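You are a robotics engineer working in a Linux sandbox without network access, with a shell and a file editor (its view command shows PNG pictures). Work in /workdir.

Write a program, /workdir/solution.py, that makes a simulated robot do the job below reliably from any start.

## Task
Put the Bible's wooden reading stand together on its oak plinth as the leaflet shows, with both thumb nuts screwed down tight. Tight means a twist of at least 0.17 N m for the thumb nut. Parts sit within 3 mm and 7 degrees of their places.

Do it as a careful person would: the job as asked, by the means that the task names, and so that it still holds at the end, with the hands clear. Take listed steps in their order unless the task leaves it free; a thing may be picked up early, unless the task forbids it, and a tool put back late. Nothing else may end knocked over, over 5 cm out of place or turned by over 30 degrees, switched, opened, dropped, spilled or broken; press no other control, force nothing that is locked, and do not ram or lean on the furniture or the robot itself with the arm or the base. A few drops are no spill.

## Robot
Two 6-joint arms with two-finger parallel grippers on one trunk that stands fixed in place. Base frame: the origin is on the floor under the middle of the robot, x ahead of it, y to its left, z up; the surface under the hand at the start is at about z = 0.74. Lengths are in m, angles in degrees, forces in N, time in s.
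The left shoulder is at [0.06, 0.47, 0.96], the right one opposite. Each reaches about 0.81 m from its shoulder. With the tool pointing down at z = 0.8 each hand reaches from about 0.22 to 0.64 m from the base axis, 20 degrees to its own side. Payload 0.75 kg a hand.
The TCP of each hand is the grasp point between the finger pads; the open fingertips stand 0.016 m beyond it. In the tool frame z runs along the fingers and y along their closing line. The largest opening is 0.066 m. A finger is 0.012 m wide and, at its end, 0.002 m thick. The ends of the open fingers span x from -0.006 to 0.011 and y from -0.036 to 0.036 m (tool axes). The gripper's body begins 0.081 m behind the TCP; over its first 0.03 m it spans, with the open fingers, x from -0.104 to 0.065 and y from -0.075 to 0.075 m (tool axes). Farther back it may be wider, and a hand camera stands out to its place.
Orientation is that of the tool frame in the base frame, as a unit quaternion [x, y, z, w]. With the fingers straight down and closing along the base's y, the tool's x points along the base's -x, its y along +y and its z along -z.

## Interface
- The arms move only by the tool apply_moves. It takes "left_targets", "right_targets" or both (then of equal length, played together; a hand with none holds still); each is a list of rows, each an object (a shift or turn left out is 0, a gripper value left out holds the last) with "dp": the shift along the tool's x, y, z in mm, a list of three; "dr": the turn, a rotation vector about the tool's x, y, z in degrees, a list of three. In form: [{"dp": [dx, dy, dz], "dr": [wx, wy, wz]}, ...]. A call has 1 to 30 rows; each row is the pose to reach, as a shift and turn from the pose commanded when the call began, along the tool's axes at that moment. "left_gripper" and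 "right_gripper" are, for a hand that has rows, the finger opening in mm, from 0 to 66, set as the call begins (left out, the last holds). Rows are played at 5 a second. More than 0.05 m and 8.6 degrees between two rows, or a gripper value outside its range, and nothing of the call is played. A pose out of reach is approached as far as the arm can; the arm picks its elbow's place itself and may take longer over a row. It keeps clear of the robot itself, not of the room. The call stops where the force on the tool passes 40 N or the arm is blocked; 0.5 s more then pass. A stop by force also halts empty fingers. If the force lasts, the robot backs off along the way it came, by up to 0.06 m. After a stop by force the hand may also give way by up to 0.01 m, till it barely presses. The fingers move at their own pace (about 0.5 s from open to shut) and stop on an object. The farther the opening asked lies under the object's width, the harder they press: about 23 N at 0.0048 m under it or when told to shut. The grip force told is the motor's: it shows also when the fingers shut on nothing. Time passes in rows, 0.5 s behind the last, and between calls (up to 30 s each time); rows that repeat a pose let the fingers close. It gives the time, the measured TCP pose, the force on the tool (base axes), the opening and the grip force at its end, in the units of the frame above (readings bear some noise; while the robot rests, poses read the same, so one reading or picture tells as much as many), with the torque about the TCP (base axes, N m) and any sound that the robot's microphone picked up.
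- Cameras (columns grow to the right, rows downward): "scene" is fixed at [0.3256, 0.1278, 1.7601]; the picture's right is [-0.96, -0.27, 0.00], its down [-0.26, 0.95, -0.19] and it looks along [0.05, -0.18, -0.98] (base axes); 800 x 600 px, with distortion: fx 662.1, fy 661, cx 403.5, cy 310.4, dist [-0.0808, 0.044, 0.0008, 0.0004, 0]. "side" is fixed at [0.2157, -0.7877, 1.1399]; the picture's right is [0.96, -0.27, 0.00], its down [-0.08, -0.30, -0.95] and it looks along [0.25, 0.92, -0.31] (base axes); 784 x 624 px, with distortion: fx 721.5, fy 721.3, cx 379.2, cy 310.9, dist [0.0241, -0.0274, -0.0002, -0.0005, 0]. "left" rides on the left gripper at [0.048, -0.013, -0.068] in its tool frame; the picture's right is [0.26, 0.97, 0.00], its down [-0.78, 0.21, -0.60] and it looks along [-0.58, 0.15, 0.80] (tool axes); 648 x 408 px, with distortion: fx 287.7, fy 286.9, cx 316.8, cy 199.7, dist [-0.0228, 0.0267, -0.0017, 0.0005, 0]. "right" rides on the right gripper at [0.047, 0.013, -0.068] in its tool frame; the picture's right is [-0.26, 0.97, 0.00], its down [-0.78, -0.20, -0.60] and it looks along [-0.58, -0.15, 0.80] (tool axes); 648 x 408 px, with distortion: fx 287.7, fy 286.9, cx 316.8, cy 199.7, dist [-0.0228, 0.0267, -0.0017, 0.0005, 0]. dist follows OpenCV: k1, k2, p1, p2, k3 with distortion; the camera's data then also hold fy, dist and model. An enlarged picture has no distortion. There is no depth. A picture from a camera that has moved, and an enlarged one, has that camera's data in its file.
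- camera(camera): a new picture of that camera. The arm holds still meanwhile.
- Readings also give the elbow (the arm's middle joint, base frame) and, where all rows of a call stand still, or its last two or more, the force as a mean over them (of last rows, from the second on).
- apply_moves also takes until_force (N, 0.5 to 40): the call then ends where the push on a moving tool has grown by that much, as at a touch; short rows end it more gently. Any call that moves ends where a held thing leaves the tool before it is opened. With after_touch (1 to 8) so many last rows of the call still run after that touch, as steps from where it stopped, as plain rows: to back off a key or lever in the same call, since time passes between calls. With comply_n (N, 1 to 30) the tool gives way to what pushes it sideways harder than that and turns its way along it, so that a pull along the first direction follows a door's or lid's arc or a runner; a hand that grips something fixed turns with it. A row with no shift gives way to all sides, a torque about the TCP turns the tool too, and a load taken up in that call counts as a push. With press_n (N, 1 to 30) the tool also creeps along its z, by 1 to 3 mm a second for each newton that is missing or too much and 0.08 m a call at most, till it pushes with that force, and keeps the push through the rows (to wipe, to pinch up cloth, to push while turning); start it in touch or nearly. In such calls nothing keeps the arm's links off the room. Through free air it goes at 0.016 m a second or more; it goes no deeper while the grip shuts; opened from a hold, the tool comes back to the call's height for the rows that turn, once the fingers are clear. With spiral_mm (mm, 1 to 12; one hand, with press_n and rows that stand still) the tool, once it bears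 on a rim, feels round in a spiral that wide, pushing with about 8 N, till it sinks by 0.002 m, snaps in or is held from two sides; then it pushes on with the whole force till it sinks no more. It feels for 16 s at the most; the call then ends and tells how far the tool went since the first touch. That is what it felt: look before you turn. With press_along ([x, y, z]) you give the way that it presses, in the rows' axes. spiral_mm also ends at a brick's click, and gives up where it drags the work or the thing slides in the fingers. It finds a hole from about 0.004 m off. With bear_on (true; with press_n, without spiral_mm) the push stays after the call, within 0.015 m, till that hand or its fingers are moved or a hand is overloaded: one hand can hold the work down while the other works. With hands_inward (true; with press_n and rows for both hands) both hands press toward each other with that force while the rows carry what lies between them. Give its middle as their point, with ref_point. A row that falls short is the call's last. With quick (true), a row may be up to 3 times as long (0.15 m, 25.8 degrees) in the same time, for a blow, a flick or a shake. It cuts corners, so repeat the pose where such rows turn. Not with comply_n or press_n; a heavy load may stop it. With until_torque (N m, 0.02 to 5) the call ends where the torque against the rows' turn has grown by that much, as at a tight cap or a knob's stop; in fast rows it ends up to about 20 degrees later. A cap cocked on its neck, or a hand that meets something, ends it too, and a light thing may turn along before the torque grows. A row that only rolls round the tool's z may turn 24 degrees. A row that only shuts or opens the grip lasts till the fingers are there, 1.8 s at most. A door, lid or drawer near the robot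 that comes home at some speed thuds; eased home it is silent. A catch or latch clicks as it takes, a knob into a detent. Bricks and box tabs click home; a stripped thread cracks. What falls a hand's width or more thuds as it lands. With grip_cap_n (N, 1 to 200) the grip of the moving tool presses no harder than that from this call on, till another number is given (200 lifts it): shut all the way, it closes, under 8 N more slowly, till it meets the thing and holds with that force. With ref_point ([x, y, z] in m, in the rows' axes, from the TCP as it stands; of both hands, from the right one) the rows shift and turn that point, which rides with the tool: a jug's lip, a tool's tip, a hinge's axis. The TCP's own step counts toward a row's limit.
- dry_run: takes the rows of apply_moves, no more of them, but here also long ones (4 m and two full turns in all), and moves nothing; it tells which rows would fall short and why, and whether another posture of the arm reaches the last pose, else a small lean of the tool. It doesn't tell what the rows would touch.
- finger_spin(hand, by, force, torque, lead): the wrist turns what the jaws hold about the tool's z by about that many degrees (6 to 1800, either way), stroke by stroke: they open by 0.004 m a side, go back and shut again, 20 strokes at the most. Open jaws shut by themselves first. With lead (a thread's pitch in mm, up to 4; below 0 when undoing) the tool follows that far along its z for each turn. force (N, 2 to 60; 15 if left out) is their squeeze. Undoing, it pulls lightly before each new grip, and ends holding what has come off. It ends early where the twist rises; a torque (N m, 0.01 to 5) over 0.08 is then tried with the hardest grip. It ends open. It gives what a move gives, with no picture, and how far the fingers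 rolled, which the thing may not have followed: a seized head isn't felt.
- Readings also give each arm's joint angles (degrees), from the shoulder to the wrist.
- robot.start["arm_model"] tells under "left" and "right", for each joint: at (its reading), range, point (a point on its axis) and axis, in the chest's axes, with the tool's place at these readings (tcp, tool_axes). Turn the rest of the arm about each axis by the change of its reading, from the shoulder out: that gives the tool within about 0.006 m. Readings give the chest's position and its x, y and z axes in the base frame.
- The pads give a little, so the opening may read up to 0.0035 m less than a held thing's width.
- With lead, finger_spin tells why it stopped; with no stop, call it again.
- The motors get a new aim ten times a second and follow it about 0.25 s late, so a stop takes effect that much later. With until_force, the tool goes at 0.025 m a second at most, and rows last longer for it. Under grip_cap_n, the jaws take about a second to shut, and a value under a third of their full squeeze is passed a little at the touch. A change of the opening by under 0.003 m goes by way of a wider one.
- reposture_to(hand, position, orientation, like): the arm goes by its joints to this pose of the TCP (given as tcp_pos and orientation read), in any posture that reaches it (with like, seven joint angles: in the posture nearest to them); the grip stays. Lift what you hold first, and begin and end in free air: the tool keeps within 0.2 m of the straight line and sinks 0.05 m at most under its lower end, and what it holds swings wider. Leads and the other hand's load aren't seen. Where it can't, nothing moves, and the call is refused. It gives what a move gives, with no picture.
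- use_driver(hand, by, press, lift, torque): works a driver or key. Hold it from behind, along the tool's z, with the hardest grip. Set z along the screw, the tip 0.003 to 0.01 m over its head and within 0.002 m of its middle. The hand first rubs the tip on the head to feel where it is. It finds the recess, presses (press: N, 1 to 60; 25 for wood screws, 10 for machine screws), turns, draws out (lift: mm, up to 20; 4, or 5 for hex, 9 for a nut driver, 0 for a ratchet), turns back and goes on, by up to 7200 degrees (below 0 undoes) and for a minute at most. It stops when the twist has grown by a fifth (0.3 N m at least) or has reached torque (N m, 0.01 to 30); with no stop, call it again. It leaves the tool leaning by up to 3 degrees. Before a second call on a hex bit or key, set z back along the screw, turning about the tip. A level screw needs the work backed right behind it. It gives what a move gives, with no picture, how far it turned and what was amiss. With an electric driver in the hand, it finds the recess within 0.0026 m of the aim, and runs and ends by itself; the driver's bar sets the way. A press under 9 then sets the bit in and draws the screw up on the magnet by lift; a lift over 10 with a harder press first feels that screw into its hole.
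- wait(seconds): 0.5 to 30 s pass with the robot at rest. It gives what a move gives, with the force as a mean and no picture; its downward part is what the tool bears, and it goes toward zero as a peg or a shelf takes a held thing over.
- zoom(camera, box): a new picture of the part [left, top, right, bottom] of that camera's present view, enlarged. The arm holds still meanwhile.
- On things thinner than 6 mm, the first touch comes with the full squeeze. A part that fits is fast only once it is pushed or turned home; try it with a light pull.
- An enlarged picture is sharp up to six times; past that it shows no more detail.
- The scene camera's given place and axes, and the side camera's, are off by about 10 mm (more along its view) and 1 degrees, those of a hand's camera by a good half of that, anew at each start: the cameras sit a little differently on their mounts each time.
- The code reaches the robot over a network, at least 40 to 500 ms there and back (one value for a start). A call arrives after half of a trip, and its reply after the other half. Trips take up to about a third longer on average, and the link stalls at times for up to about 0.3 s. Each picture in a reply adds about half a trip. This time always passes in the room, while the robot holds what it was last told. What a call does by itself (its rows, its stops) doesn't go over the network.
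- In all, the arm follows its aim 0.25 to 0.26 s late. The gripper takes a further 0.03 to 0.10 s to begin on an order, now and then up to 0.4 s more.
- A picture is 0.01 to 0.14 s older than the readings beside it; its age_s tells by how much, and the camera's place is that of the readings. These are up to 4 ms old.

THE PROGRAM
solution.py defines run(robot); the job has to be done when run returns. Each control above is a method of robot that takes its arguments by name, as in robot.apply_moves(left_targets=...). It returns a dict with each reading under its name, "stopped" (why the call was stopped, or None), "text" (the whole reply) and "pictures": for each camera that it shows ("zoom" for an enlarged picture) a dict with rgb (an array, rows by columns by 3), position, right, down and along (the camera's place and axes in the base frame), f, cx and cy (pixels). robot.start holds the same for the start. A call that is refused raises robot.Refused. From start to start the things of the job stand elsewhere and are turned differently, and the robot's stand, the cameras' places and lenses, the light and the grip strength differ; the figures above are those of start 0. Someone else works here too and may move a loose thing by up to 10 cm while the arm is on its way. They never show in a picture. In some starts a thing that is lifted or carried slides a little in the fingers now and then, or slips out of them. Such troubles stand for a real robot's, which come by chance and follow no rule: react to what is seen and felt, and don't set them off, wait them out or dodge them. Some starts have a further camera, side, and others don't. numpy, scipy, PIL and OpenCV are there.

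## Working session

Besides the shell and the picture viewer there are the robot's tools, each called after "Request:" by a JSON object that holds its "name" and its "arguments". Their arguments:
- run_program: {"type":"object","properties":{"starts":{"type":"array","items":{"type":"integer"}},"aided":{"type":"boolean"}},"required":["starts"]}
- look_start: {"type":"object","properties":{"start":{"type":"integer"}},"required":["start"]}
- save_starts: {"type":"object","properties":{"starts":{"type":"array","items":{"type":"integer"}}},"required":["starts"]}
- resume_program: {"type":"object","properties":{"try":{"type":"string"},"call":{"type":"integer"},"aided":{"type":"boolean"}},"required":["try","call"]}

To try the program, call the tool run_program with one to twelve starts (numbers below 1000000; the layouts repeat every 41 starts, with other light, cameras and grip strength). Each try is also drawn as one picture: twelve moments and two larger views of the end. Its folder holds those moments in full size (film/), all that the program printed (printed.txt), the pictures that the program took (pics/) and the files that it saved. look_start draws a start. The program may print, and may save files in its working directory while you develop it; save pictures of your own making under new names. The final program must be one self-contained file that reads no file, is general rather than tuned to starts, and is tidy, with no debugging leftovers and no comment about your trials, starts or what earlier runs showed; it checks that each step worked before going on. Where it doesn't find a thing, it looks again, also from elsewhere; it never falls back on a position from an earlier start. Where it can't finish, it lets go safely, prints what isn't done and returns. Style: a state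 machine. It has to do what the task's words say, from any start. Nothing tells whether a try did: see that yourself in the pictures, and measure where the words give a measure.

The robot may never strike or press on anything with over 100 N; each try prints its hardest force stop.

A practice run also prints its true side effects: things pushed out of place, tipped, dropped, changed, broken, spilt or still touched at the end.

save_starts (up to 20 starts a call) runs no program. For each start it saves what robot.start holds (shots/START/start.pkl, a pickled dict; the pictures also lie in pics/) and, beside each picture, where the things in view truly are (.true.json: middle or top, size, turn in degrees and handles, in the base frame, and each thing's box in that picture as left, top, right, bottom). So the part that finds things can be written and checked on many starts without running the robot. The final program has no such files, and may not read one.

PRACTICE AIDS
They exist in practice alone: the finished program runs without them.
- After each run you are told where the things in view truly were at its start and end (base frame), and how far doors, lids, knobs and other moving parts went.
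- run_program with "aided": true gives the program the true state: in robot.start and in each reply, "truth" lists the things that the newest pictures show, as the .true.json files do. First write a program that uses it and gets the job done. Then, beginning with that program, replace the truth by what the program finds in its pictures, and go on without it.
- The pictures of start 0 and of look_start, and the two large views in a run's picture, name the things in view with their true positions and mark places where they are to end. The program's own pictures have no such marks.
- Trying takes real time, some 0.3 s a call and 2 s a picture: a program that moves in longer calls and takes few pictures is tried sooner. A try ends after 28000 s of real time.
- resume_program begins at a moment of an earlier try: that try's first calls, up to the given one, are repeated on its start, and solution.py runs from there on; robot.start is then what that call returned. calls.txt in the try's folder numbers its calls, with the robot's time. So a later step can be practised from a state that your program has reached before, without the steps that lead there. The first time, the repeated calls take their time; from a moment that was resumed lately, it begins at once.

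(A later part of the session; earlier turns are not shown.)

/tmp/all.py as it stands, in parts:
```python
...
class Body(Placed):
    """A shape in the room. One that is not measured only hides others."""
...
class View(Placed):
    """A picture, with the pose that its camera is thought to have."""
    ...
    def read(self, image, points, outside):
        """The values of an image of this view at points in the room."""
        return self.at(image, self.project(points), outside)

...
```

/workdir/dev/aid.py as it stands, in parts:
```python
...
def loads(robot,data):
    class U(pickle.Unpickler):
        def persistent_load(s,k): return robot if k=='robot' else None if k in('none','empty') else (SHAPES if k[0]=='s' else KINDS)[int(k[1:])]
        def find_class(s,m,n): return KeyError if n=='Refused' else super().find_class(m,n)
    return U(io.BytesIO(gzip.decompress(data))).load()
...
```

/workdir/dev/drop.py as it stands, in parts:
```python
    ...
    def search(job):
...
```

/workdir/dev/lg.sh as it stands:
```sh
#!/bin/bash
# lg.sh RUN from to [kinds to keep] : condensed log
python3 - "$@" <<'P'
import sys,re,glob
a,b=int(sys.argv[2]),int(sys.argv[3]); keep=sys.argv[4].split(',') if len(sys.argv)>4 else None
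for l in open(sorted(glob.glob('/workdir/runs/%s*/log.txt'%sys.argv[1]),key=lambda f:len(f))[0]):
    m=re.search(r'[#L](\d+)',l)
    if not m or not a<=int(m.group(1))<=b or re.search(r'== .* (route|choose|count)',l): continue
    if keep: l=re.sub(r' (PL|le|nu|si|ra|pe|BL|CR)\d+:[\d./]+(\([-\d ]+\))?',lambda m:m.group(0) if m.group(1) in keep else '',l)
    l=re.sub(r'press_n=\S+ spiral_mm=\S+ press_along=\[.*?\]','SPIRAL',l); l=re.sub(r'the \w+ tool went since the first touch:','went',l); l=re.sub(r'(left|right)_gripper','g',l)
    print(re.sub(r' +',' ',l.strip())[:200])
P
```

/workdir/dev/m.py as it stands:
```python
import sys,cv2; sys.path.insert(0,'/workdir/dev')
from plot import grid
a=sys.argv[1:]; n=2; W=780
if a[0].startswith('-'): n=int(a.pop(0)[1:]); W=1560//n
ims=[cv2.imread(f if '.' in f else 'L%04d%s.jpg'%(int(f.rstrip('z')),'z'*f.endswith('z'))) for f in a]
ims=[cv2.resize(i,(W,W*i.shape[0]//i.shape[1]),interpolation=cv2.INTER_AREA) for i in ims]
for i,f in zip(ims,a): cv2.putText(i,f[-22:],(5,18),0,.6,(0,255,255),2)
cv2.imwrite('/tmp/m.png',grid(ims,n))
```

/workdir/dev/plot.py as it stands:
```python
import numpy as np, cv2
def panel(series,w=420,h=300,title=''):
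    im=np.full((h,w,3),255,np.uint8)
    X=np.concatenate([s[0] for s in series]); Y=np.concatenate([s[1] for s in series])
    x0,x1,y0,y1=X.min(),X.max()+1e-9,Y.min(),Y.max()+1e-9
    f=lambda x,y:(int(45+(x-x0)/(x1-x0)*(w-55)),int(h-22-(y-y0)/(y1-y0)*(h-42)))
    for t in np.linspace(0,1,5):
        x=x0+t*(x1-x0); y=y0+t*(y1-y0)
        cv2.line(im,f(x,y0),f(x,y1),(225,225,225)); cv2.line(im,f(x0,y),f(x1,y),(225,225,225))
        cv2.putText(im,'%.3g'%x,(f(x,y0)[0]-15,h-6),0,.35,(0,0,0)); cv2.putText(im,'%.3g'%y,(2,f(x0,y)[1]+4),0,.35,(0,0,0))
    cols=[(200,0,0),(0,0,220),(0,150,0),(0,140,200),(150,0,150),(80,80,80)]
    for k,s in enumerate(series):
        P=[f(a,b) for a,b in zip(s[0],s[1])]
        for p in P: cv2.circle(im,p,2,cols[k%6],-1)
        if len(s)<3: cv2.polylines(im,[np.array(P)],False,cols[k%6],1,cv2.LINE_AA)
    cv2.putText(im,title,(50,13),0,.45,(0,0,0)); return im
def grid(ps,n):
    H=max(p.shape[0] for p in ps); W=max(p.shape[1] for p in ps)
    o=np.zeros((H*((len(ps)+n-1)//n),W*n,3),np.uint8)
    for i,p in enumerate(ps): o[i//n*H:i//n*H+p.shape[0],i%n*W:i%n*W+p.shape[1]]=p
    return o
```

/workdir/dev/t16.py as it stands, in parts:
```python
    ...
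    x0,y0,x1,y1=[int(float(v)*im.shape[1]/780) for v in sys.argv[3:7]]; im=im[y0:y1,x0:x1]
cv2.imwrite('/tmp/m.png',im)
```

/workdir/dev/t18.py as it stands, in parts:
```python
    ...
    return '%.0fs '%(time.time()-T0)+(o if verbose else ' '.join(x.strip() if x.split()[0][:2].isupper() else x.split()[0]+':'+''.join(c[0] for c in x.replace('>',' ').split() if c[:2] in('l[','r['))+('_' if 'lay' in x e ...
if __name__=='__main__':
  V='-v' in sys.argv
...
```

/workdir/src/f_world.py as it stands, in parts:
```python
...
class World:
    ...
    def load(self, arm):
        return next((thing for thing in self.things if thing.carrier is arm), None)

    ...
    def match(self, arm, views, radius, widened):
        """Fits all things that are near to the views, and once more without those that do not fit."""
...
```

Request:
{"name": "run_program", "arguments": {"starts": [44,45,52,54,56,57], "aided": true}}

```text
start 44: the program ran to its end; ended at 1482 s after 585 calls; force stops 0; side effects: none; picture: runs/039_start44/film.png
truly, at the start (base frame, m): oak plinth middle [0.602, -0.185, 0.762], turned -86.0 degrees; notched side middle [0.582, 0.092, 0.816], turned -99.0 degrees; page peg middle [0.563, 0.161, 0.775], turned -99.0 degrees; notched side middle [0.573, 0.033, 0.816], turned -99.0 degrees; page peg middle [0.619, 0.152, 0.775], turned -99.0 degrees; round rail middle [0.357, 0.066, 0.76], turned -82.0 degrees; round rail middle [0.405, 0.072, 0.76], turned -82.0 degrees; round rail middle [0.333, -0.073, 0.748], turned -69.0 degrees; ledge bar middle [0.424, -0.21, 0.747], turned -81.0 degrees; thumb nut middle [0.313, -0.094, 0.747], turned -108.0 degrees; thumb nut middle [0.327, -0.176, 0.747], turned 117.0 degrees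; bread table middle [0.39, 0.51, 0.758], turned -94.0 degrees; lampstand middle [0.39, 0.44, 0.767], turned -84.0 degrees; tabernacle base middle [0.545, 0.537, 0.749], turned -90.0 degrees; tin lid middle [0.615, -0.44, 0.749], turned 90.0 degrees; basin foot middle [0.39, 0.375, 0.754], turned -90.0 degrees
truly, at the end (base frame, m): oak plinth middle [0.461, -0.276, 0.762], turned -90.0 degrees; notched side middle [0.482, -0.19, 0.817], turned -90.0 degrees; page peg middle [0.563, 0.161, 0.775], turned -99.0 degrees; notched side middle [0.578, 0.064, 0.828], turned -91.0 degrees; page peg middle [0.618, 0.153, 0.775], turned -99.0 degrees; round rail middle [0.357, 0.066, 0.76], turned -82.0 degrees; round rail middle [0.405, 0.072, 0.76], turned -82.0 degrees; round rail middle [0.43, -0.551, 0.748], turned 0.0 degrees; ledge bar middle [0.404, -0.276, 0.766], turned 90.0 degrees; thumb nut middle [0.404, -0.378, 0.78], turned -74.0 degrees; thumb nut middle [0.403, -0.174, 0.78], turned 28.0 degrees; bread table middle [0.39, 0.51, 0.758], turned -94.0 degrees; lampstand middle [0.39, 0.44, 0.767], turned -84.0 degrees; basin foot middle [0.39, 0.375, 0.754], turned -90.0 degrees; tabernacle base middle [0.545, 0.537, 0.749], turned -90.0 degrees; bronze altar middle [0.353, 0.309, 0.758], turned -97.0 degrees
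DROP si #165 hand_over: Trouble: the notched side has left the left hand
lies [0.579, 0.064, 0.828] 0 The thumb nut is tight at 0.31 N m.
The thumb nut is tight at 0.36 N m.
#437 choose: Trouble: the notched side is not to be found
#486 choose: Trouble: the notched side is not to be found
#535 choose: Trouble: the notched side is not to be found
#584 choose: Trouble: the notched side is not to be found
HALT == #585 1482s/1717s search si

start 45: the program ran to its end; ended at 651 s after 432 calls; force stops 0; side effects: none; picture: runs/039_start45/film.png
truly, at the start (base frame, m): oak plinth middle [0.563, -0.25, 0.762], turned 92.0 degrees; notched side middle [0.601, 0.041, 0.816], turned -93.0 degrees; page peg middle [0.576, 0.108, 0.775], turned -93.0 degrees; notched side middle [0.597, -0.019, 0.816], turned -93.0 degrees; page peg middle [0.632, 0.104, 0.775], turned -93.0 degrees; round rail middle [0.311, 0.067, 0.748], turned 98.0 degrees; round rail middle [0.413, 0.106, 0.76], turned -93.0 degrees; round rail middle [0.461, 0.103, 0.76], turned -93.0 degrees; ledge bar middle [0.423, -0.215, 0.747], turned -89.0 degrees; thumb nut middle [0.368, -0.072, 0.747], turned 28.0 degrees; thumb nut middle [0.363, -0.196, 0.747], turned 3.0 degrees; rail cradle middle [0.413, 0.106, 0.75], turned -93.0 degrees; tin lid middle [0.615, -0.44, 0.749], turned 90.0 degrees; bronze altar middle [0.353, 0.309, 0.758], turned -97.0 degrees; parts block middle [0.6, 0.046, 0.749], turned -93.0 degrees; wash basin middle [0.427, 0.309, 0.757], turned -90.0 degrees
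truly, at the end (base frame, m): oak plinth middle [0.467, -0.315, 0.762], turned 88.0 degrees; notched side middle [0.588, 0.054, 0.828], turned -95.0 degrees; page peg middle [0.576, 0.108, 0.775], turned -93.0 degrees; notched side middle [0.597, -0.019, 0.816], turned -93.0 degrees; page peg middle [0.632, 0.104, 0.775], turned -93.0 degrees; round rail middle [0.311, 0.067, 0.748], turned 98.0 degrees; round rail middle [0.413, 0.106, 0.76], turned -93.0 degrees; round rail middle [0.461, 0.103, 0.76], turned -93.0 degrees; ledge bar middle [0.526, -0.317, 0.766], turned 88.0 degrees; thumb nut middle [0.529, -0.216, 0.78], turned -99.0 degrees; thumb nut middle [0.521, -0.42, 0.78], turned 33.0 degrees; bread table middle [0.39, 0.51, 0.758], turned -94.0 degrees; lampstand middle [0.39, 0.44, 0.767], turned -84.0 degrees; basin foot middle [0.39, 0.375, 0.754], turned -90.0 degrees; tabernacle base middle [0.545, 0.537, 0.749], turned -90.0 degrees; bronze altar middle [0.353, 0.309, 0.758], turned -97.0 degrees
#121 insert: Trouble: the ledge bar has left the right hand
The thumb nut is tight at 0.27 N m.
The thumb nut is tight at 0.35 N m.
DROP si #373 hand_over: Trouble: the notched side has left the left hand
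lies [0.588, 0.054, 0.828] 0 #398 pick: Trouble: the left camera does not show the notched side where it should be
#414 pick: Trouble: the left camera does not show the notched side where it should be
#430 pick: Trouble: the left camera does not show the notched side where it should be
HALT == #432 651s/803s search si

start 52: the program ran to its end; ended at 1274 s after 643 calls; force stops 0; side effects: none; picture: runs/039_start52/film.png
truly, at the start (base frame, m): oak plinth middle [0.63, -0.077, 0.762], turned -81.0 degrees; notched side middle [0.624, 0.215, 0.816], turned -88.0 degrees; page peg middle [0.592, 0.279, 0.775], turned -88.0 degrees; notched side middle [0.626, 0.155, 0.816], turned -88.0 degrees; page peg middle [0.648, 0.281, 0.775], turned -88.0 degrees; round rail middle [0.421, 0.195, 0.76], turned -87.0 degrees; round rail middle [0.469, 0.197, 0.76], turned -87.0 degrees; round rail middle [0.517, 0.199, 0.76], turned -87.0 degrees; ledge bar middle [0.45, -0.108, 0.747], turned -82.0 degrees; thumb nut middle [0.352, 0.176, 0.747], turned -53.0 degrees; thumb nut middle [0.374, -0.193, 0.747], turned -92.0 degrees; rail cradle middle [0.469, 0.197, 0.75], turned -87.0 degrees; bronze altar middle [0.403, 0.409, 0.758], turned -97.0 degrees; wash basin middle [0.477, 0.409, 0.757], turned -90.0 degrees; basin rest middle [0.477, 0.409, 0.747], turned -90.0 degrees; pillar middle [0.554, 0.409, 0.786], turned -90.0 degrees
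truly, at the end (base frame, m): oak plinth middle [0.506, -0.355, 0.762], turned -81.0 degrees; notched side middle [0.513, -0.268, 0.817], turned -81.0 degrees; page peg middle [0.592, 0.279, 0.775], turned -88.0 degrees; notched side middle [0.552, -0.142, 0.746], turned 74.0 degrees; page peg middle [0.648, 0.281, 0.775], turned -88.0 degrees; round rail middle [0.421, 0.195, 0.76], turned -87.0 degrees; round rail middle [0.469, 0.197, 0.76], turned -87.0 degrees; round rail middle [0.517, 0.199, 0.76], turned -87.0 degrees; ledge bar middle [0.449, -0.365, 0.766], turned 99.0 degrees; thumb nut middle [0.465, -0.466, 0.78], turned -4.0 degrees; thumb nut middle [0.432, -0.264, 0.78], turned 136.0 degrees; lampstand middle [0.44, 0.54, 0.767], turned -84.0 degrees; bread table middle [0.44, 0.61, 0.758], turned -94.0 degrees; basin foot middle [0.44, 0.475, 0.754], turned -90.0 degrees; bronze altar middle [0.403, 0.409, 0.758], turned -97.0 degrees; wash basin middle [0.477, 0.409, 0.757], turned -90.0 degrees
DROP si #196 insert: Trouble: the notched side has left the right hand
lies [0.552, -0.142, 0.746] 90 The thumb nut is tight at 0.37 N m.
#359 insert: Trouble: the thumb nut has slid in the fingers
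The thumb nut is tight at 0.32 N m.
DROP si #475 insert: Trouble: the notched side has left the right hand
lies [0.527, -0.24, 0.766] 85 #582 unblock: Trouble: no hand can get at the notched side
#602 unblock: Trouble: no hand can get at the notched side
#622 unblock: Trouble: no hand can get at the notched side
#642 unblock: Trouble: no hand can get at the notched side
HALT == #643 1273s/1398s search si

start 54: the program ran to its end; ended at 1243 s after 609 calls; force stops 0; side effects: none; picture: runs/039_start54/film.png
truly, at the start (base frame, m): oak plinth middle [0.54, -0.101, 0.762], turned -96.0 degrees; notched side middle [0.608, 0.195, 0.816], turned -102.0 degrees; page peg middle [0.593, 0.265, 0.775], turned -102.0 degrees; notched side middle [0.595, 0.136, 0.816], turned -102.0 degrees; page peg middle [0.648, 0.253, 0.775], turned -102.0 degrees; round rail middle [0.359, 0.191, 0.76], turned -112.0 degrees; round rail middle [0.317, 0.208, 0.748], turned 77.0 degrees; round rail middle [0.448, 0.155, 0.76], turned -112.0 degrees; ledge bar middle [0.392, -0.126, 0.747], turned -83.0 degrees; thumb nut middle [0.316, -0.035, 0.747], turned 58.0 degrees; thumb nut middle [0.307, -0.123, 0.747], turned -32.0 degrees; rail cradle middle [0.403, 0.173, 0.75], turned -112.0 degrees; bronze altar middle [0.353, 0.409, 0.758], turned -97.0 degrees; wash basin middle [0.427, 0.409, 0.757], turned -90.0 degrees; pillar middle [0.504, 0.409, 0.786], turned -90.0 degrees; basin rest middle [0.427, 0.409, 0.747], turned -90.0 degrees
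truly, at the end (base frame, m): oak plinth middle [0.423, -0.223, 0.762], turned -100.0 degrees; notched side middle [0.458, -0.143, 0.817], turned -100.0 degrees; page peg middle [0.593, 0.266, 0.775], turned -102.0 degrees; notched side middle [0.629, 0.245, 0.828], turned -102.0 degrees; page peg middle [0.648, 0.254, 0.775], turned -100.0 degrees; round rail middle [0.359, 0.191, 0.76], turned -112.0 degrees; round rail middle [0.317, 0.208, 0.748], turned 77.0 degrees; round rail middle [0.448, 0.155, 0.76], turned -112.0 degrees; ledge bar middle [0.367, -0.214, 0.766], turned 80.0 degrees; thumb nut middle [0.383, -0.113, 0.78], turned -34.0 degrees; thumb nut middle [0.349, -0.314, 0.78], turned -103.0 degrees; lampstand middle [0.39, 0.54, 0.767], turned -84.0 degrees; basin foot middle [0.39, 0.475, 0.754], turned -90.0 degrees; bronze altar middle [0.353, 0.409, 0.758], turned -97.0 degrees; wash basin middle [0.427, 0.409, 0.757], turned -90.0 degrees; basin rest middle [0.427, 0.409, 0.747], turned -90.0 degrees
DROP si #167 hand_over: Trouble: the notched side has left the left hand
lies [0.608, 0.207, 0.822] 28 The thumb nut is tight at 0.24 N m.
#303 pick: Trouble: the right camera does not show the thumb nut where it should be
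The thumb nut is tight at 0.32 N m.
#455 unblock: Trouble: no hand can get at the notched side
#505 choose: Trouble: the notched side is not to be found
#556 choose: Trouble: the notched side is not to be found
#608 choose: Trouble: the notched side is not to be found
HALT == #609 1242s/1627s search si

start 56: the program ran to its end; ended at 799 s after 500 calls; force stops 0; side effects: st nut0 on the floor; picture: runs/039_start56/film.png
truly, at the start (base frame, m): oak plinth middle [0.536, -0.088, 0.762], turned -98.0 degrees; notched side middle [0.555, 0.173, 0.816], turned -78.0 degrees; page peg middle [0.513, 0.231, 0.775], turned -78.0 degrees; notched side middle [0.567, 0.114, 0.816], turned -78.0 degrees; page peg middle [0.567, 0.242, 0.775], turned -78.0 degrees; round rail middle [0.323, 0.223, 0.76], turned -61.0 degrees; round rail middle [0.364, 0.247, 0.76], turned -61.0 degrees; round rail middle [0.274, -0.103, 0.748], turned -92.0 degrees; ledge bar middle [0.384, -0.084, 0.747], turned -94.0 degrees; thumb nut middle [0.32, -0.138, 0.747], turned -142.0 degrees; thumb nut middle [0.321, -0.088, 0.747], turned 153.0 degrees; rail cradle middle [0.364, 0.247, 0.75], turned -61.0 degrees; pillar middle [0.454, 0.409, 0.786], turned -90.0 degrees; wash basin middle [0.377, 0.409, 0.757], turned -90.0 degrees; parts block middle [0.553, 0.178, 0.749], turned -78.0 degrees; bronze altar middle [0.303, 0.409, 0.758], turned -97.0 degrees
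truly, at the end (base frame, m): oak plinth middle [0.375, -0.156, 0.762], turned -102.0 degrees; notched side middle [0.555, 0.173, 0.816], turned -78.0 degrees; page peg middle [0.513, 0.231, 0.775], turned -78.0 degrees; notched side middle [0.567, 0.114, 0.816], turned -78.0 degrees; page peg middle [0.567, 0.242, 0.775], turned -78.0 degrees; round rail middle [0.323, 0.223, 0.76], turned -61.0 degrees; round rail middle [0.364, 0.247, 0.76], turned -61.0 degrees; round rail middle [0.309, -0.592, 0.748], turned 59.0 degrees; ledge bar middle [0.319, -0.144, 0.766], turned -102.0 degrees; thumb nut middle [0.975, -0.937, 0.007], turned -13.0 degrees; thumb nut middle [0.34, -0.044, 0.78], turned 10.0 degrees; lampstand middle [0.34, 0.54, 0.767], turned -84.0 degrees; bread table middle [0.34, 0.61, 0.758], turned -94.0 degrees; basin foot middle [0.34, 0.475, 0.754], turned -90.0 degrees; tabernacle base middle [0.495, 0.637, 0.749], turned -90.0 degrees; wash basin middle [0.377, 0.409, 0.757], turned -90.0 degrees
#67 pick: Trouble: the right camera does not show the thumb nut where it should be
#235 insert: Trouble: the thumb nut has left the right hand
The thumb nut is tight at 0.26 N m.
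#379 unblock: Trouble: no hand can get at the thumb nut
#409 unblock: Trouble: no hand can get at the thumb nut
#440 unblock: Trouble: no hand can get at the thumb nut
#497 screw: Trouble: the right camera does not show the thumb nut where it should be
HALT == #500 799s/1087s search nu

start 57: the program ran to its end; ended at 1216 s after 598 calls; force stops 0; side effects: none; picture: runs/039_start57/film.png
truly, at the start (base frame, m): oak plinth middle [0.548, -0.241, 0.762], turned -85.0 degrees; notched side middle [0.563, 0.087, 0.816], turned -102.0 degrees; page peg middle [0.548, 0.156, 0.775], turned -102.0 degrees; notched side middle [0.55, 0.028, 0.816], turned -102.0 degrees; page peg middle [0.603, 0.144, 0.775], turned -102.0 degrees; round rail middle [0.34, 0.085, 0.76], turned -101.0 degrees; round rail middle [0.387, 0.075, 0.76], turned -101.0 degrees; round rail middle [0.434, 0.066, 0.76], turned -101.0 degrees; ledge bar middle [0.361, -0.27, 0.747], turned -68.0 degrees; thumb nut middle [0.277, -0.095, 0.747], turned 130.0 degrees; thumb nut middle [0.267, -0.343, 0.747], turned 164.0 degrees; bread table middle [0.34, 0.46, 0.758], turned -94.0 degrees; tabernacle base middle [0.495, 0.487, 0.749], turned -90.0 degrees; tin lid middle [0.565, -0.49, 0.749], turned 90.0 degrees; lampstand middle [0.34, 0.39, 0.767], turned -84.0 degrees; flask cap middle [0.565, -0.565, 0.748], turned 90.0 degrees
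truly, at the end (base frame, m): oak plinth middle [0.468, -0.309, 0.762], turned -90.0 degrees; notched side middle [0.489, -0.223, 0.817], turned -90.0 degrees; page peg middle [0.603, 0.121, 0.775], turned -118.0 degrees; notched side middle [0.576, 0.045, 0.764], turned -26.0 degrees; page peg middle [0.658, 0.109, 0.775], turned -95.0 degrees; round rail middle [0.34, 0.085, 0.76], turned -101.0 degrees; round rail middle [0.387, 0.075, 0.76], turned -101.0 degrees; round rail middle [0.434, 0.066, 0.76], turned -101.0 degrees; ledge bar middle [0.41, -0.309, 0.766], turned -90.0 degrees; thumb nut middle [0.41, -0.207, 0.78], turned 45.0 degrees; thumb nut middle [0.41, -0.411, 0.78], turned -133.0 degrees; bread table middle [0.34, 0.46, 0.758], turned -94.0 degrees; lampstand middle [0.34, 0.39, 0.767], turned -84.0 degrees; tabernacle base middle [0.495, 0.487, 0.749], turned -90.0 degrees; basin foot middle [0.34, 0.325, 0.754], turned -90.0 degrees; flask cap middle [0.565, -0.565, 0.748], turned 90.0 degrees
DROP si #145 hand_over: Trouble: the notched side has left the left hand
lies [0.561, 0.078, 0.816] 8 The thumb nut is tight at 0.33 N m.
The thumb nut is tight at 0.36 N m.
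#382 pick: Trouble: the left hand does not get to the notched side
#448 pick: Trouble: the left hand has not got the notched side
#563 choose: Trouble: the notched side is not to be found
#575 unblock: Trouble: no hand can get at the notched side
#586 unblock: Trouble: no hand can get at the notched side
#597 unblock: Trouble: no hand can get at the notched side
HALT == #598 1216s/1609s search si
```

```bash
cd /workdir/dev; grep -h 'DROP\|LIES' ../runs/039_*/log.txt | cut -c1-200; cat > dv.py <<'E'
from aid import *
def case(f):
    d=pickle.load(open(f,'rb'))
    class R: Refused=KeyError; truth=None
    job,H=loads(R(),d['state']); V=[]
    for (q,pose,mat),h in zip(d['views'],H):
        V.append((View(dict(q,rgb=cv2.imdecode(q['rgb'],1)),pose,mat=mat),[Body(s,p,measured=False,margin=m) for s,p,m in h]))
    return d,job,V
def sheet(ims,cols,W=400):
    ims=[cv2.resize(i,(W,W*3//4),interpolation=cv2.INTER_AREA) for i in ims]; ims+=[ims[0]*0]*(-len(ims)%cols)
    cv2.imwrite('/tmp/m.png',np.vstack([np.hstack(ims[i:i+cols]) for i in range(0,len(ims),cols)]))
if __name__=='__main__':
    ims=[]
    for f in sorted(x for r in sys.argv[1:] for x in glob.glob('/workdir/runs/%s*/D*.pk'%r)):
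        d,job,V=case(f)
        for v,h in (V[1],V[-1]):
            im=np.ascontiguousarray(v.rgb[:,:,::-1].astype(np.uint8)); cv2.putText(im,f.split('/')[-2][2:]+' '+f[-7:-3],(5,30),0,1.1,(0,255,255),2); ims.append(im)
    sheet(ims,4)
E
./py dv.py 039
```

```text
  DROP #165 si p[583.3  58.5 881. ] r[  5.14  -3.89 -92.42]
  LIES {'name': 'notched side', 'centre': [0.579, 0.064, 0.828], 'size': [0.012, 0.11, 0.14], 'yaw': -92.0, 'tilt': 0, 'foot_top_z': [0.758, 0.898]}
  DROP #373 si p[590.6  55.7 794.8] r[  0.53   6.29 -93.6 ]
  LIES {'name': 'notched side', 'centre': [0.588, 0.054, 0.828], 'size': [0.012, 0.11, 0.14], 'yaw': -95.0, 'tilt': 0, 'foot_top_z': [0.758, 0.898]}
  DROP #196 si p[ 493.3 -229.3  794.4] r[  2.91   2.94 -88.56]
  LIES {'name': 'notched side', 'centre': [0.552, -0.142, 0.746], 'size': [0.012, 0.11, 0.14], 'yaw': 52.0, 'tilt': 90, 'foot_top_z': [0.74, 0.752]}
  DROP #475 si p[ 487.7 -216.8  790.8] r[  3.75   3.56 -89.78]
  LIES {'name': 'notched side', 'centre': [0.527, -0.24, 0.766], 'size': [0.012, 0.11, 0.14], 'yaw': -81.0, 'tilt': 85, 'foot_top_z': [0.751, 0.781]}
  DROP #167 si p[607.2 192.4 918.9] r[ 13.51   1.45 -91.19]
  LIES {'name': 'notched side', 'centre': [0.608, 0.207, 0.822], 'size': [0.012, 0.11, 0.14], 'yaw': -88.0, 'tilt': 28, 'foot_top_z': [0.758, 0.887]}
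  DROP #145 si p[552.9 113.3 916.7] r[  7.53   3.87 -91.93]
  LIES {'name': 'notched side', 'centre': [0.561, 0.078, 0.816], 'size': [0.012, 0.11, 0.14], 'yaw': -103.0, 'tilt': 8, 'foot_top_z': [0.746, 0.886]}
```

View /tmp/m.png

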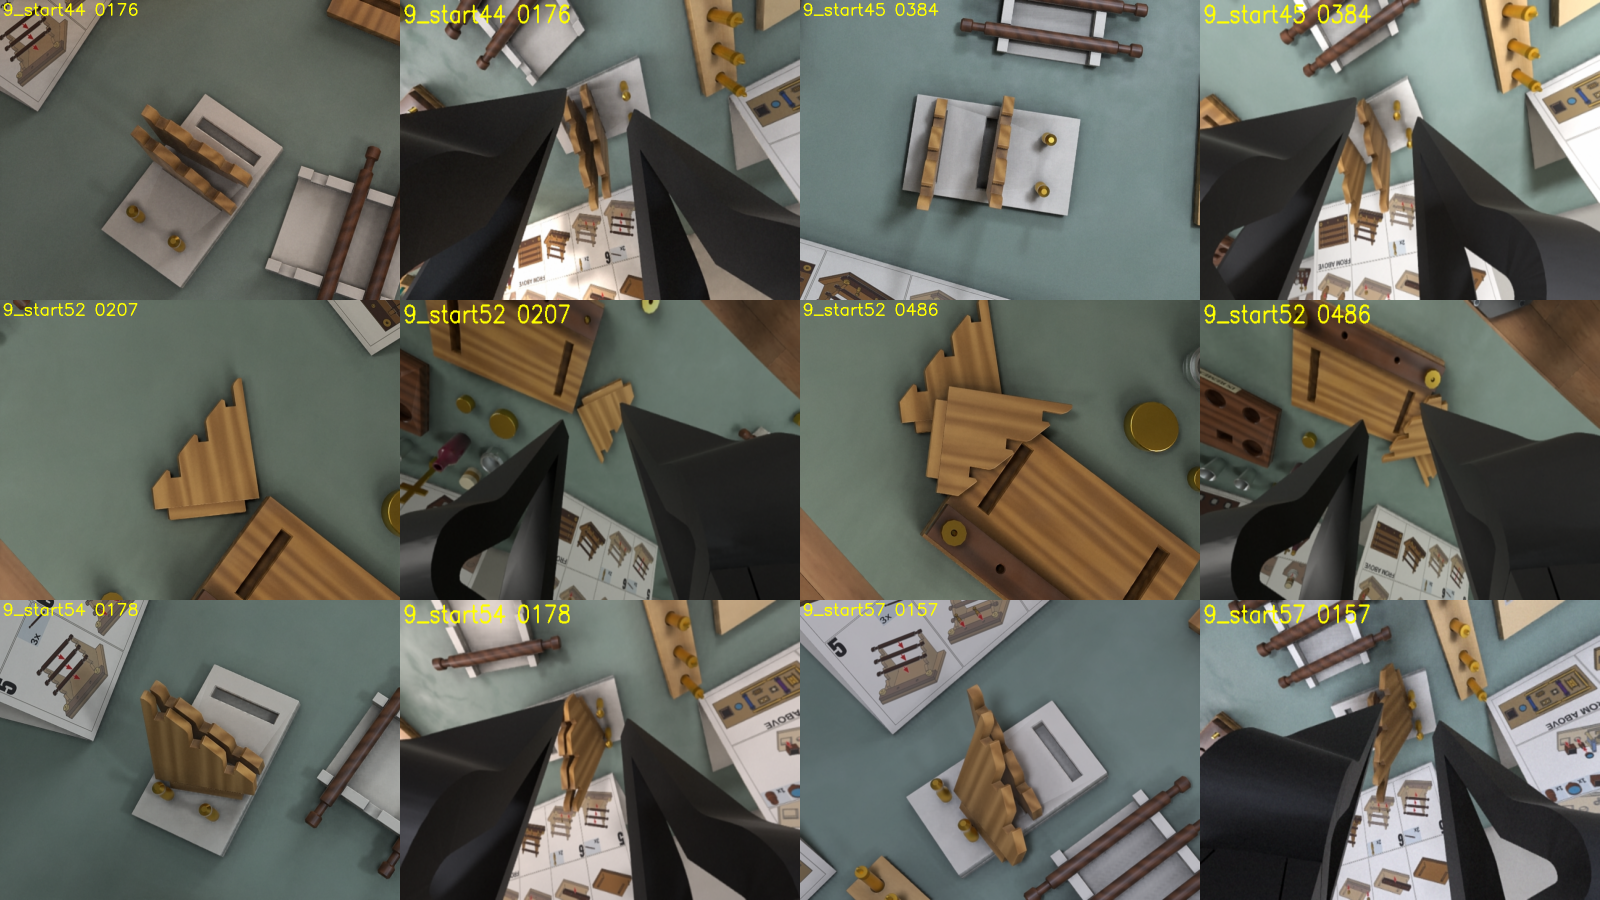

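```bash
cd /workdir/dev; ./lg.sh 039_start56 226 262 nu | cut -c1-170 | head -32;  ./lg.sh 039_start56 262 500 nu | grep -v '^#\|^L[0-9]* S' | cut -c1-120 | head -60; python3 - <<'E'
import pickle,glob
last=None
for f in sorted(glob.glob('/workdir/runs/039_start56/K0[2-5]*.pk'))[3:]:
    b,s,t=pickle.load(open(f,'rb')); o=[(x['centre'],x.get('tilt')) for x in t if x['name']=='thumb nut']
    if o!=last: print(f[-7:-3],o)
    last=o
E
```

```text
L226 r ok 1.8s nu57:0.87/1.0(-14 -10 0) nu67:0.85/1.0(-13 -10 1)
== #226 311s/395s pick nu
#227 315s n5 r [ 440.9 -354.3 782.4] F[2 1 4] o42.3 tz-0.08
L228 r ok 0.8s nu60:0.85/1.0(-15 -10 0) nu74:0.82/1.0(-14 -10 1)
#229 316s n3 r [ 440.8 -354.8 769.5] F[1 2 4] o42.3 tz0.02
#230 317s n2 r [ 439.6 -355.1 764.7] F[1 0 4] o42.3 tz0.05
#231 318s n2 r [ 438. -355.5 760. ] F[-5 -1 5] o42.3 tz0.08
#232 320s n2 r [ 438. -355.6 759.3] F[-3 -2 3] o23.5 tz0.08 g=0.0
#233 321s n5 r [ 437.5 -355.8 776.9] F[-1 0 -9] o23.5 tz-0.05
L234 r ok 0.9s nu37:0.69/1.0(-15 -10 0) nu74:0.82/1.0(-13 -10 1) HOLD p[-1.5 0.1 19. ] r[ 0.05 -178.99 0.19]
== #234 321s/404s insert nu
#235 323s n5 r [ 431.1 -357.5 846.4] F[2 1 0] o0.0 tz-0.03 stopped in row 5 (right hand): the held thing left the tool
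!! #235 TROUBLE the thumb nut has left the right hand
== #235 323s/405s recover nu
#236 324s n2 r [ 431.1 -357.6 846.4] F[2 0 0] o0.0 tz-0.03
#237 326s n2 r [ 430.9 -357.2 846.4] F[2 1 0] o42.3 tz-0.03 g=42.0
#238 327s n7 r [ 430.2 -357.4 894.1] F[ 1 1 -7] o42.3 tz-0.02
#239 330s n11 r [ 336.7 -566.3 1028.3] F[12 -3 2] o42.3 tz0.02
== #239 330s/410s search nu
L241 S ok 1.4s
L242 S ok 3.0s
L243 S ok 3.6s
L244 S NO 3.4s
L245 S NO 3.7s nu0:0.00/0.0(-13 -10 1)
#257 364s n14 l [375.9 208.8 993. ] F[-8 7 -3] o66.1 tz-0.02
L258 l ok 1.5s
L259 l ok 2.1s
#260 379s n12 l [ 376.6 528.7 1002.2] F[12 2 3] o66.1 tz0.05
L261 l ok 1.3s
L262 l ok 1.0s
== #262 379s/513s make_way nu
== #262 379s/513s approach nu r[-3 0 12 t0 c0.1]
L262 l ok 1.0s
== #262 379s/513s make_way nu
== #262 379s/513s approach nu r[-3 0 12 t0 c0.1]
L265 r ok 1.0s nu58:0.82/1.0(-14 -9 1)
L266 r ok 1.6s nu58:0.83/1.0(-14 -10 1)
== #266 388s/522s pick nu
L268 r ok 0.9s nu61:0.80/1.0(-14 -10 1)
L274 r ok 1.1s nu37:0.78/1.0(-15 -10 -0) HOLD p[ 0.2 0. 20.9] r[ 0.04 -178.6 -0.47]
== #274 398s/530s insert nu
L278 r ok 1.1s nu36:0.82/1.0(-15 -7 -0) HOLD p[ 0.4 -0.1 20.4] r[ 0.03 -178.41 -0.95]
L280 r ok 1.2s nu37:0.83/0.9(-15 -7 -0) HOLD p[ 0.4 -0.1 20.4] r[ 0.04 -178.36 -1.25]
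SINK #285 nu True [ 0.2 -0.4 6.9] [-0.1 0.1 -0.2]
== #288 417s/557s screw nu
L290 r ok 1.2s nu64:0.81/0.9(-15 -8 1)
L304 r ok 1.3s nu59:0.80/0.8(-15 -7 -0)
L318 r ok 0.9s nu62:0.84/0.9(-16 -7 -0)
L333 r ok 0.9s nu62:0.84/0.8(-17 -7 -0)
L368 r ok 1.3s nu61:0.84/0.9(-15 -6 1)
== #368 541s/724s check nu
== #368 541s/724s unblock nu
L372 l ok 1.4s nu65:0.00/0.0(286 419 -29)
L373 l ok 2.1s nu64:0.00/0.0(286 419 -29)
L375 l ok 1.4s nu78:0.00/0.0(286 419 -29)
L376 l ok 1.8s nu78:0.00/0.0(286 419 -29)
L378 l ok 1.5s nu71:0.00/0.0(286 419 -29)
L379 l ok 1.3s nu71:0.00/0.0(286 419 -29)
== #379 558s/745s unblock nu
!! #379 TROUBLE no hand can get at the thumb nut
== #379 558s/745s recover nu
== #380 564s/747s search nu
L396 l ok 1.7s
L397 l ok 2.1s
L399 l ok 1.3s
L400 l ok 0.9s
== #400 608s/826s make_way nu
== #400 608s/826s unblock nu
L402 l ok 1.5s nu64:0.35/0.4(241 439 -33)
L403 l ok 1.8s nu64:0.37/0.4(241 439 -33)
L405 l ok 1.2s nu64:0.28/0.4(241 439 -33)
L406 l ok 1.5s nu64:0.29/0.4(241 439 -33)
L408 l ok 1.0s nu64:0.19/0.0(241 439 -33)
L409 l ok 1.2s nu64:0.20/0.0(241 439 -33)
== #409 622s/841s unblock nu
!! #409 TROUBLE no hand can get at the thumb nut
== #409 622s/841s recover nu
== #410 626s/842s search nu
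L427 l ok 1.6s
L428 l ok 1.9s
L430 l ok 1.3s
L431 l ok 1.0s
== #431 669s/913s make_way nu
== #431 669s/913s unblock nu
L433 l ok 2.0s nu69:0.08/0.3(278 426 -29)
L434 l ok 2.3s nu69:0.00/0.0(278 426 -29)
L436 l ok 1.3s nu76:0.00/0.0(278 426 -29)
L437 l ok 1.6s nu77:0.00/0.0(278 426 -29)
L439 l ok 1.4s nu66:0.00/0.0(278 426 -29)
L440 l ok 1.0s nu66:0.00/0.0(278 426 -29)
== #440 684s/930s unblock nu
!! #440 TROUBLE no hand can get at the thumb nut
0226 [([0.439, -0.353, 0.747], 0), ([0.486, -0.403, 0.747], 0)]
0234 [([0.438, -0.352, 0.766], 1), ([0.486, -0.403, 0.747], 0)]
0241 [([0.439, -0.354, 0.747], 0), ([0.486, -0.403, 0.747], 0)]
0274 [([0.439, -0.354, 0.747], 0), ([0.486, -0.403, 0.766], 1)]
0278 [([0.439, -0.354, 0.747], 0), ([0.34, -0.042, 0.819], 1)]
0280 [([0.439, -0.354, 0.747], 0), ([0.342, -0.04, 0.801], 1)]
0290 [([0.439, -0.354, 0.747], 0), ([0.342, -0.041, 0.786], 0)]
0304 [([0.439, -0.354, 0.747], 0), ([0.341, -0.042, 0.785], 0)]
0318 [([0.439, -0.354, 0.747], 0), ([0.341, -0.043, 0.783], 0)]
0333 [([0.439, -0.354, 0.747], 0), ([0.344, -0.042, 0.781], 0)]
0368 [([0.439, -0.354, 0.747], 0), ([0.34, -0.044, 0.78], 0)]
0478 [([0.441, -0.353, 0.767], 1), ([0.34, -0.044, 0.78], 0)]
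0482 [([0.298, -0.241, 0.81], 0), ([0.34, -0.044, 0.78], 0)]
0484 [([0.299, -0.245, 0.799], 1), ([0.34, -0.044, 0.78], 0)]
0497 [([0.21, -0.272, 0.722], 126), ([0.34, -0.044, 0.78], 0)]
```

```bash
cd /workdir/dev; ./lg.sh 039_start56 478 498 nu,le,PL | cut -c1-190; cd ../runs/039_start56; python3 ../../dev/m.py -2 484 497; python3 -c "
import cv2; i=cv2.imread('/tmp/m.png'); cv2.imwrite('/tmp/m.png',cv2.resize(i,None,fx=.7,fy=.7,interpolation=cv2.INTER_AREA))"
```

```text
L478 r ok 1.0s PL8:1.00/1.0(-13 -4 0) nu38:0.64/1.0(-14 -8 -0) HOLD p[ 0.6 0.2 21.1] r[ 0.02 -179.34 0.29]
== #478 768s/1059s insert nu
#479 770s n5 r [ 436.5 -356.5 849.1] F[ 1 0 -9] o23.8 tz0.01
#480 772s n9 r [ 300.7 -244.9 836.4] F[ 8 8 -4] o23.8 tz0.04
#481 773s n2 r [ 300.4 -245.4 823.7] F[2 0 5] o23.8 tz0.04
L482 r ok 2.3s PL117:0.88/0.9(-13 -7 0) le43:0.35/0.9(-14 -7 -0) nu37:0.77/1.0(-14 -6 2) HOLD p[ 0.7 0.1 20.8] r[ -0.01 -179.69 0.19]
#483 775s n3 r [ 301.3 -248.8 811.9] F[2 2 4] o23.8 tz0.09
L484 r ok 1.3s PL112:0.68/1.0(-12 -6 0) le29:0.86/0.8(-13 -6 -0) nu38:0.80/0.9(-14 -6 3) HOLD p[ 0.7 0.1 20.6] r[ -0.02 -179.67 0.18]
#485 776s n2 r [ 302.6 -250.3 806.6] F[-7 -6 3] o23.8 tz0.07
#486 778s n2 r [ 304.7 -247.7 806.1] F[-3 -2 4] o23.8 tz0.05
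#487 778s n2 r [ 303.9 -247. 804.9] F[-1 0 2] o23.8 tz-0.04
#488 779s n2 r [ 303.5 -246.8 804.8] F[0 0 6] o23.8 tz0.07
#489 780s n2 r [ 303.5 -246.8 804.8] F[2 3 8] o23.8 tz0.05
#490 781s n2 r [ 303.6 -246.9 804.7] F[-1 2 8] o23.8 tz-0.10
#491 783s n4 r [ 305.4 -245.3 799.8] F[ 3 6 13] o23.5 tz0.04
#492 784s n3 r [ 304.8 -244.2 795.7] F[ 2 5 13] o23.5 tz0.02
SINK #492 nu True [0.5 1.7 7.9] [ 1.9 4.5 -1. ]
#494 785s n2 r [ 304.6 -244.1 795.3] F[-2 1 11] o23.5 tz-0.11
#495 787s n2 r [ 305.1 -244.2 795.3] F[-1 -2 0] o36.5 tz-0.05 g=36.0
== #495 787s/1080s screw nu
#496 789s n7 r [ 303. -247.6 792.4] F[3 3 3] o36.5 tz-0.06
L497 r NO 1.5s PL13:0.92/0.9(-13 -7 0) le80:0.52/0.3(-14 -7 -0) nu68:0.07/0.1(75 21 65)
!! #497 TROUBLE the right camera does not show the thumb nut where it should be
== #497 789s/1082s recover nu
#498 791s n4 r [ 300.7 -251.6 829.2] F[ 0 0 -8] o36.5 tz-0.07 heard: thud
```

View /tmp/m.png

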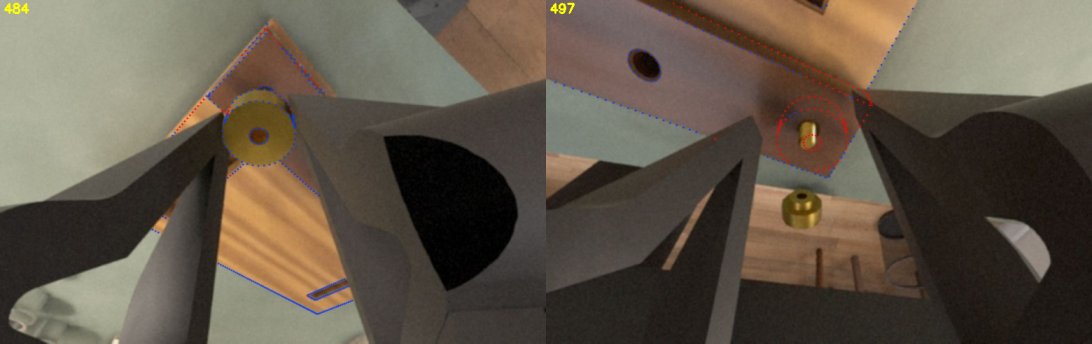

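```bash
cd /workdir/runs; python3 - <<'E'
import glob,re,math
o=[]
for d in sorted(glob.glob('03[5-9]_*')):
    L=open(d+'/log.txt').read().split('\n')
    for i,l in enumerate(L):
        m=re.match(r'  SINK #(\d+) nu (\w+) \[(.*?)\] \[(.*?)\]',l)
        if m:
            a=[float(x) for x in m.group(3).split()]; b=[float(x) for x in m.group(4).split()]
            F=re.search(r'F\[(.*?)\]',L[i-1]).group(1).split()[2]
            o.append('%s%s:%s %.1f/%.1f z%.1f F%s'%(d[1:3]+'_',d[9:],m.group(2)[0],math.hypot(*a[:2]),math.hypot(*b[:2]),b[2],F))
print(len(o)); print(' | '.join(o))
E
cd 039_start56; python3 -c "
import cv2; i=cv2.imread('L0484.jpg'); j=cv2.imread('L0482.jpg'); import numpy as np; cv2.imwrite('/tmp/m.png',cv2.resize(np.hstack([j[0:400,250:700],i[0:400,250:700]]),None,fx=1.6,fy=1.6,interpolation=cv2.INTER_CUBIC))"
```

```text
75
35_11:T 0.5/1.3 z-0.3 F12 | 35_11:T 0.3/0.9 z0.4 F17 | 35_4:T 0.2/0.8 z0.4 F14 | 35_4:T 0.8/0.4 z0.5 F8 | 35_5:T 0.3/0.9 z-0.9 F13 | 35_5:T 1.3/0.8 z-0.3 F12 | 36_14:F 0.6/4.6 z2.4 F14 | 36_14:T 0.6/2.4 z1.9 F14 | 36_21:T 1.1/0.8 z1.4 F11 | 36_21:T 0.6/0.8 z-0.1 F9 | 36_32:T 0.2/0.4 z-0.6 F12 | 36_32:T 0.9/0.4 z-0.1 F16 | 36_5:T 0.5/0.9 z0.6 F16 | 36_5:T 1.1/1.4 z1.1 F12 | 37_14:T 0.5/0.3 z-1.1 F8 | 37_14:T 0.7/0.7 z-1.0 F8 | 37_21:T 0.4/0.5 z1.1 F17 | 37_21:F 0.6/1.7 z4.1 F13 | 37_21:F 0.7/0.7 z4.0 F13 | 37_21:F 0.3/2.9 z4.5 F13 | 37_21:F 0.4/2.1 z3.0 F14 | 37_21:T 0.6/0.7 z-0.4 F5 | 37_41:F 0.9/2.5 z4.3 F16 | 37_41:F 2.6/1.2 z2.6 F18 | 37_41:T 0.2/1.5 z-0.6 F11 | 37_41:T 0.4/0.8 z-1.0 F14 | 37_42:T 1.2/0.5 z-0.5 F11 | 37_42:T 0.6/1.3 z-1.1 F15 | 37_43:T 0.6/0.8 z-1.5 F10 | 37_43:T 1.5/4.1 z-2.4 F13 | 37_47:T 1.0/0.5 z-0.4 F11 | 37_47:T 0.6/2.0 z-1.6 F14 | 37_49:F 0.6/1.3 z2.3 F13 | 37_49:T 1.7/0.3 z-0.8 F10 | 37_49:T 1.1/1.4 z-0.4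 F14 | 38_14:T 0.6/0.4 z-0.7 F10 | 38_14:F 0.6/2.0 z2.8 F8 | 38_14:F 1.5/3.2 z2.5 F7 | 38_14:F 0.6/2.0 z2.3 F10 | 38_14:F 0.1/1.5 z2.5 F10 | 38_14:T 0.3/0.6 z-0.9 F8 | 38_21:T 0.6/0.5 z1.4 F14 | 38_21:F 0.5/1.4 z4.4 F11 | 38_21:F 0.6/1.8 z4.5 F12 | 38_21:F 0.5/2.7 z4.4 F12 | 38_21:F 0.3/1.8 z4.5 F10 | 38_21:F 0.4/1.1 z3.2 F12 | 38_21:F 0.5/3.3 z4.2 F14 | 38_21:T 0.5/1.2 z-0.5 F6 | 38_43:F 1.9/1.4 z2.3 F15 | 38_43:T 0.6/0.6 z-1.0 F10 | 38_43:T 0.4/0.7 z-1.8 F13 | 38_46:T 1.3/1.1 z0.5 F16 | 38_46:T 1.2/0.2 z0.1 F7 | 38_48:T 0.7/0.1 z-0.9 F11 | 38_48:T 0.3/0.9 z-1.3 F16 | 38_50:T 0.4/0.9 z-0.9 F9 | 38_50:T 0.6/1.0 z-1.8 F14 | 38_51:T 0.7/0.9 z-0.3 F13 | 38_51:T 2.1/0.2 z-1.8 F11 | 38_53:T 0.2/0.3 z-0.0 F15 | 38_53:T 0.3/0.4 z-0.7 F14 | 39_44:T 0.5/0.9 z-1.0 F13 | 39_44:T 0.3/1.5 z-0.7 F13 | 39_45:T 0.1/0.6 z-1.0 F9 | 39_45:T 0.4/0.5 z-0.6 F13 | 39_52:T 0.3/0.7 z-0.8 F7 | 39_52:F 0.6/4.2 z3.0 F16 | 39_52:T 0.8/0.7 z-0.0 F16 | 39_54:T 0.4/0.1 z-1.1 F13 | 39_54:T 0.2/1.6 z0.2 F16 | 39_56:T 0.4/0.1 z-0.2 F12 | 39_56:T 1.8/4.9 z-1.0 F13 | 39_57:T 0.6/0.4 z0.4 F14 | 39_57:T 1.0/0.2 z-1.3 F13
```

View /tmp/m.png

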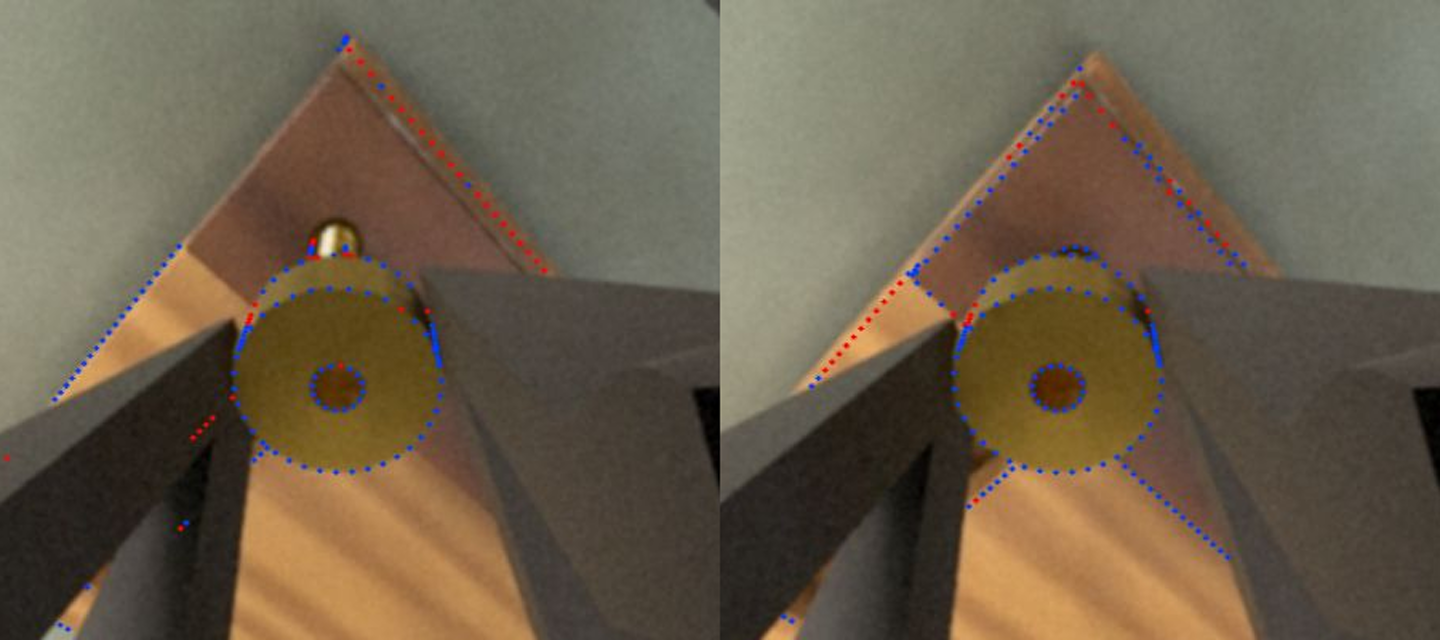

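```bash
cd /workdir; grep -n 'def \|^class \|^[A-Z_, ]* = ' src/a_geom.py src/b_shape.py | cut -d: -f3- | tr '\n' ';' | cut -c1-1800; echo; sed -n 1,22p src/a_geom.py; sed -n '/def skin/,/def distance/p' src/b_shape.py; sed -n '/def distance/,/^$/p' src/b_shape.py
```

```text
MM = 0.001;DEG = np.pi / 180;EX, EY, EZ = np.eye(3);TABLE = 0.74;def frame(rotation=None, place=(0, 0, 0)):;def shift(x=0.0, y=0.0, z=0.0):;def turn(vector):;def turn_vector(rotation):;def spin(axis, angle, about=(0, 0, 0)):;def inverse(pose):;def rigid(pose):;def carry(pose, points):;def unit(vectors):;def length(vector):;def wrap(angle, period=2 * np.pi):;def heading(vector):;def flat_pose(x, y, z, yaw):;def between(a, b, share):;def apart(a, b):;def difference(a, b):;def raised(pose, height):;def backed(pose, distance):;def across(axis):;MAT, OAK, WALNUT, BRASS, WHITE, BLACK = range(6);COLOURS = np.array([(-0.14, 0.03, 0.0), (0.28, 0.45, 0.0), (0.33, 0.2, -0.55),;class Shape:;    def __init__(self, material):;    def solid(self, corners, material=None):;    def edge(self, points, tangents, pits):;    def line(self, a, b, pit=(0, 0, 0), spacing=2.5):;    def ring(self, centre, axis, radius, pit=False):;    def box(self, low, high):;    def plate(self, outline, half):;    def slot(self, x, y, z, half_x, half_y):;    def turned(self, foot, axis, profile, material=None, rings=()):;    def skin(self, spacing=2 * MM):;    def distance(self, points):;    def edges(self, eye):;

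import copy
import functools
import itertools
from collections import namedtuple

import cv2
import numpy as np
from scipy.spatial import ConvexHull
from scipy.spatial.transform import Rotation

MM = 0.001
DEG = np.pi / 180
EX, EY, EZ = np.eye(3)
TABLE = 0.74


# ---------------------------------------------------------------- geometry

def frame(rotation=None, place=(0, 0, 0)):
    pose = np.eye(4)
    if rotation is not None:
        pose[:3, :3] = rotation
    def skin(self, spacing=2 * MM):
        """Points all over the faces of the solids."""
        points = []
        for *_, corners in self.solids:
            for face in corners[ConvexHull(corners).simplices]:
                sides = np.linalg.norm(np.roll(face, 1, axis=0) - np.roll(face, 2, axis=0), axis=1)
                apex, a, b = np.roll(face, -sides.argmin(), axis=0)
                base = np.linspace(a, b, 2 + int(sides.min() / spacing))
                points.append(np.linspace(base, apex, 2 + int(sides.max() / spacing)).reshape(-1, 3))
        points = np.vstack(points)
        kept = np.unique(np.round(points / (0.7 * spacing)), axis=0, return_index=True)[1]
        return np.vstack([points[kept]] + [solid[-1] for solid in self.solids if len(solid[-1]) <= 12])

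    def distance(self, points):
    def distance(self, points):
        """About how far the nearest of these points lies outside the solids."""
        return min((points @ planes[:, :3].T + planes[:, 3]).max(1).min() for planes, *_ in self.solids)
```

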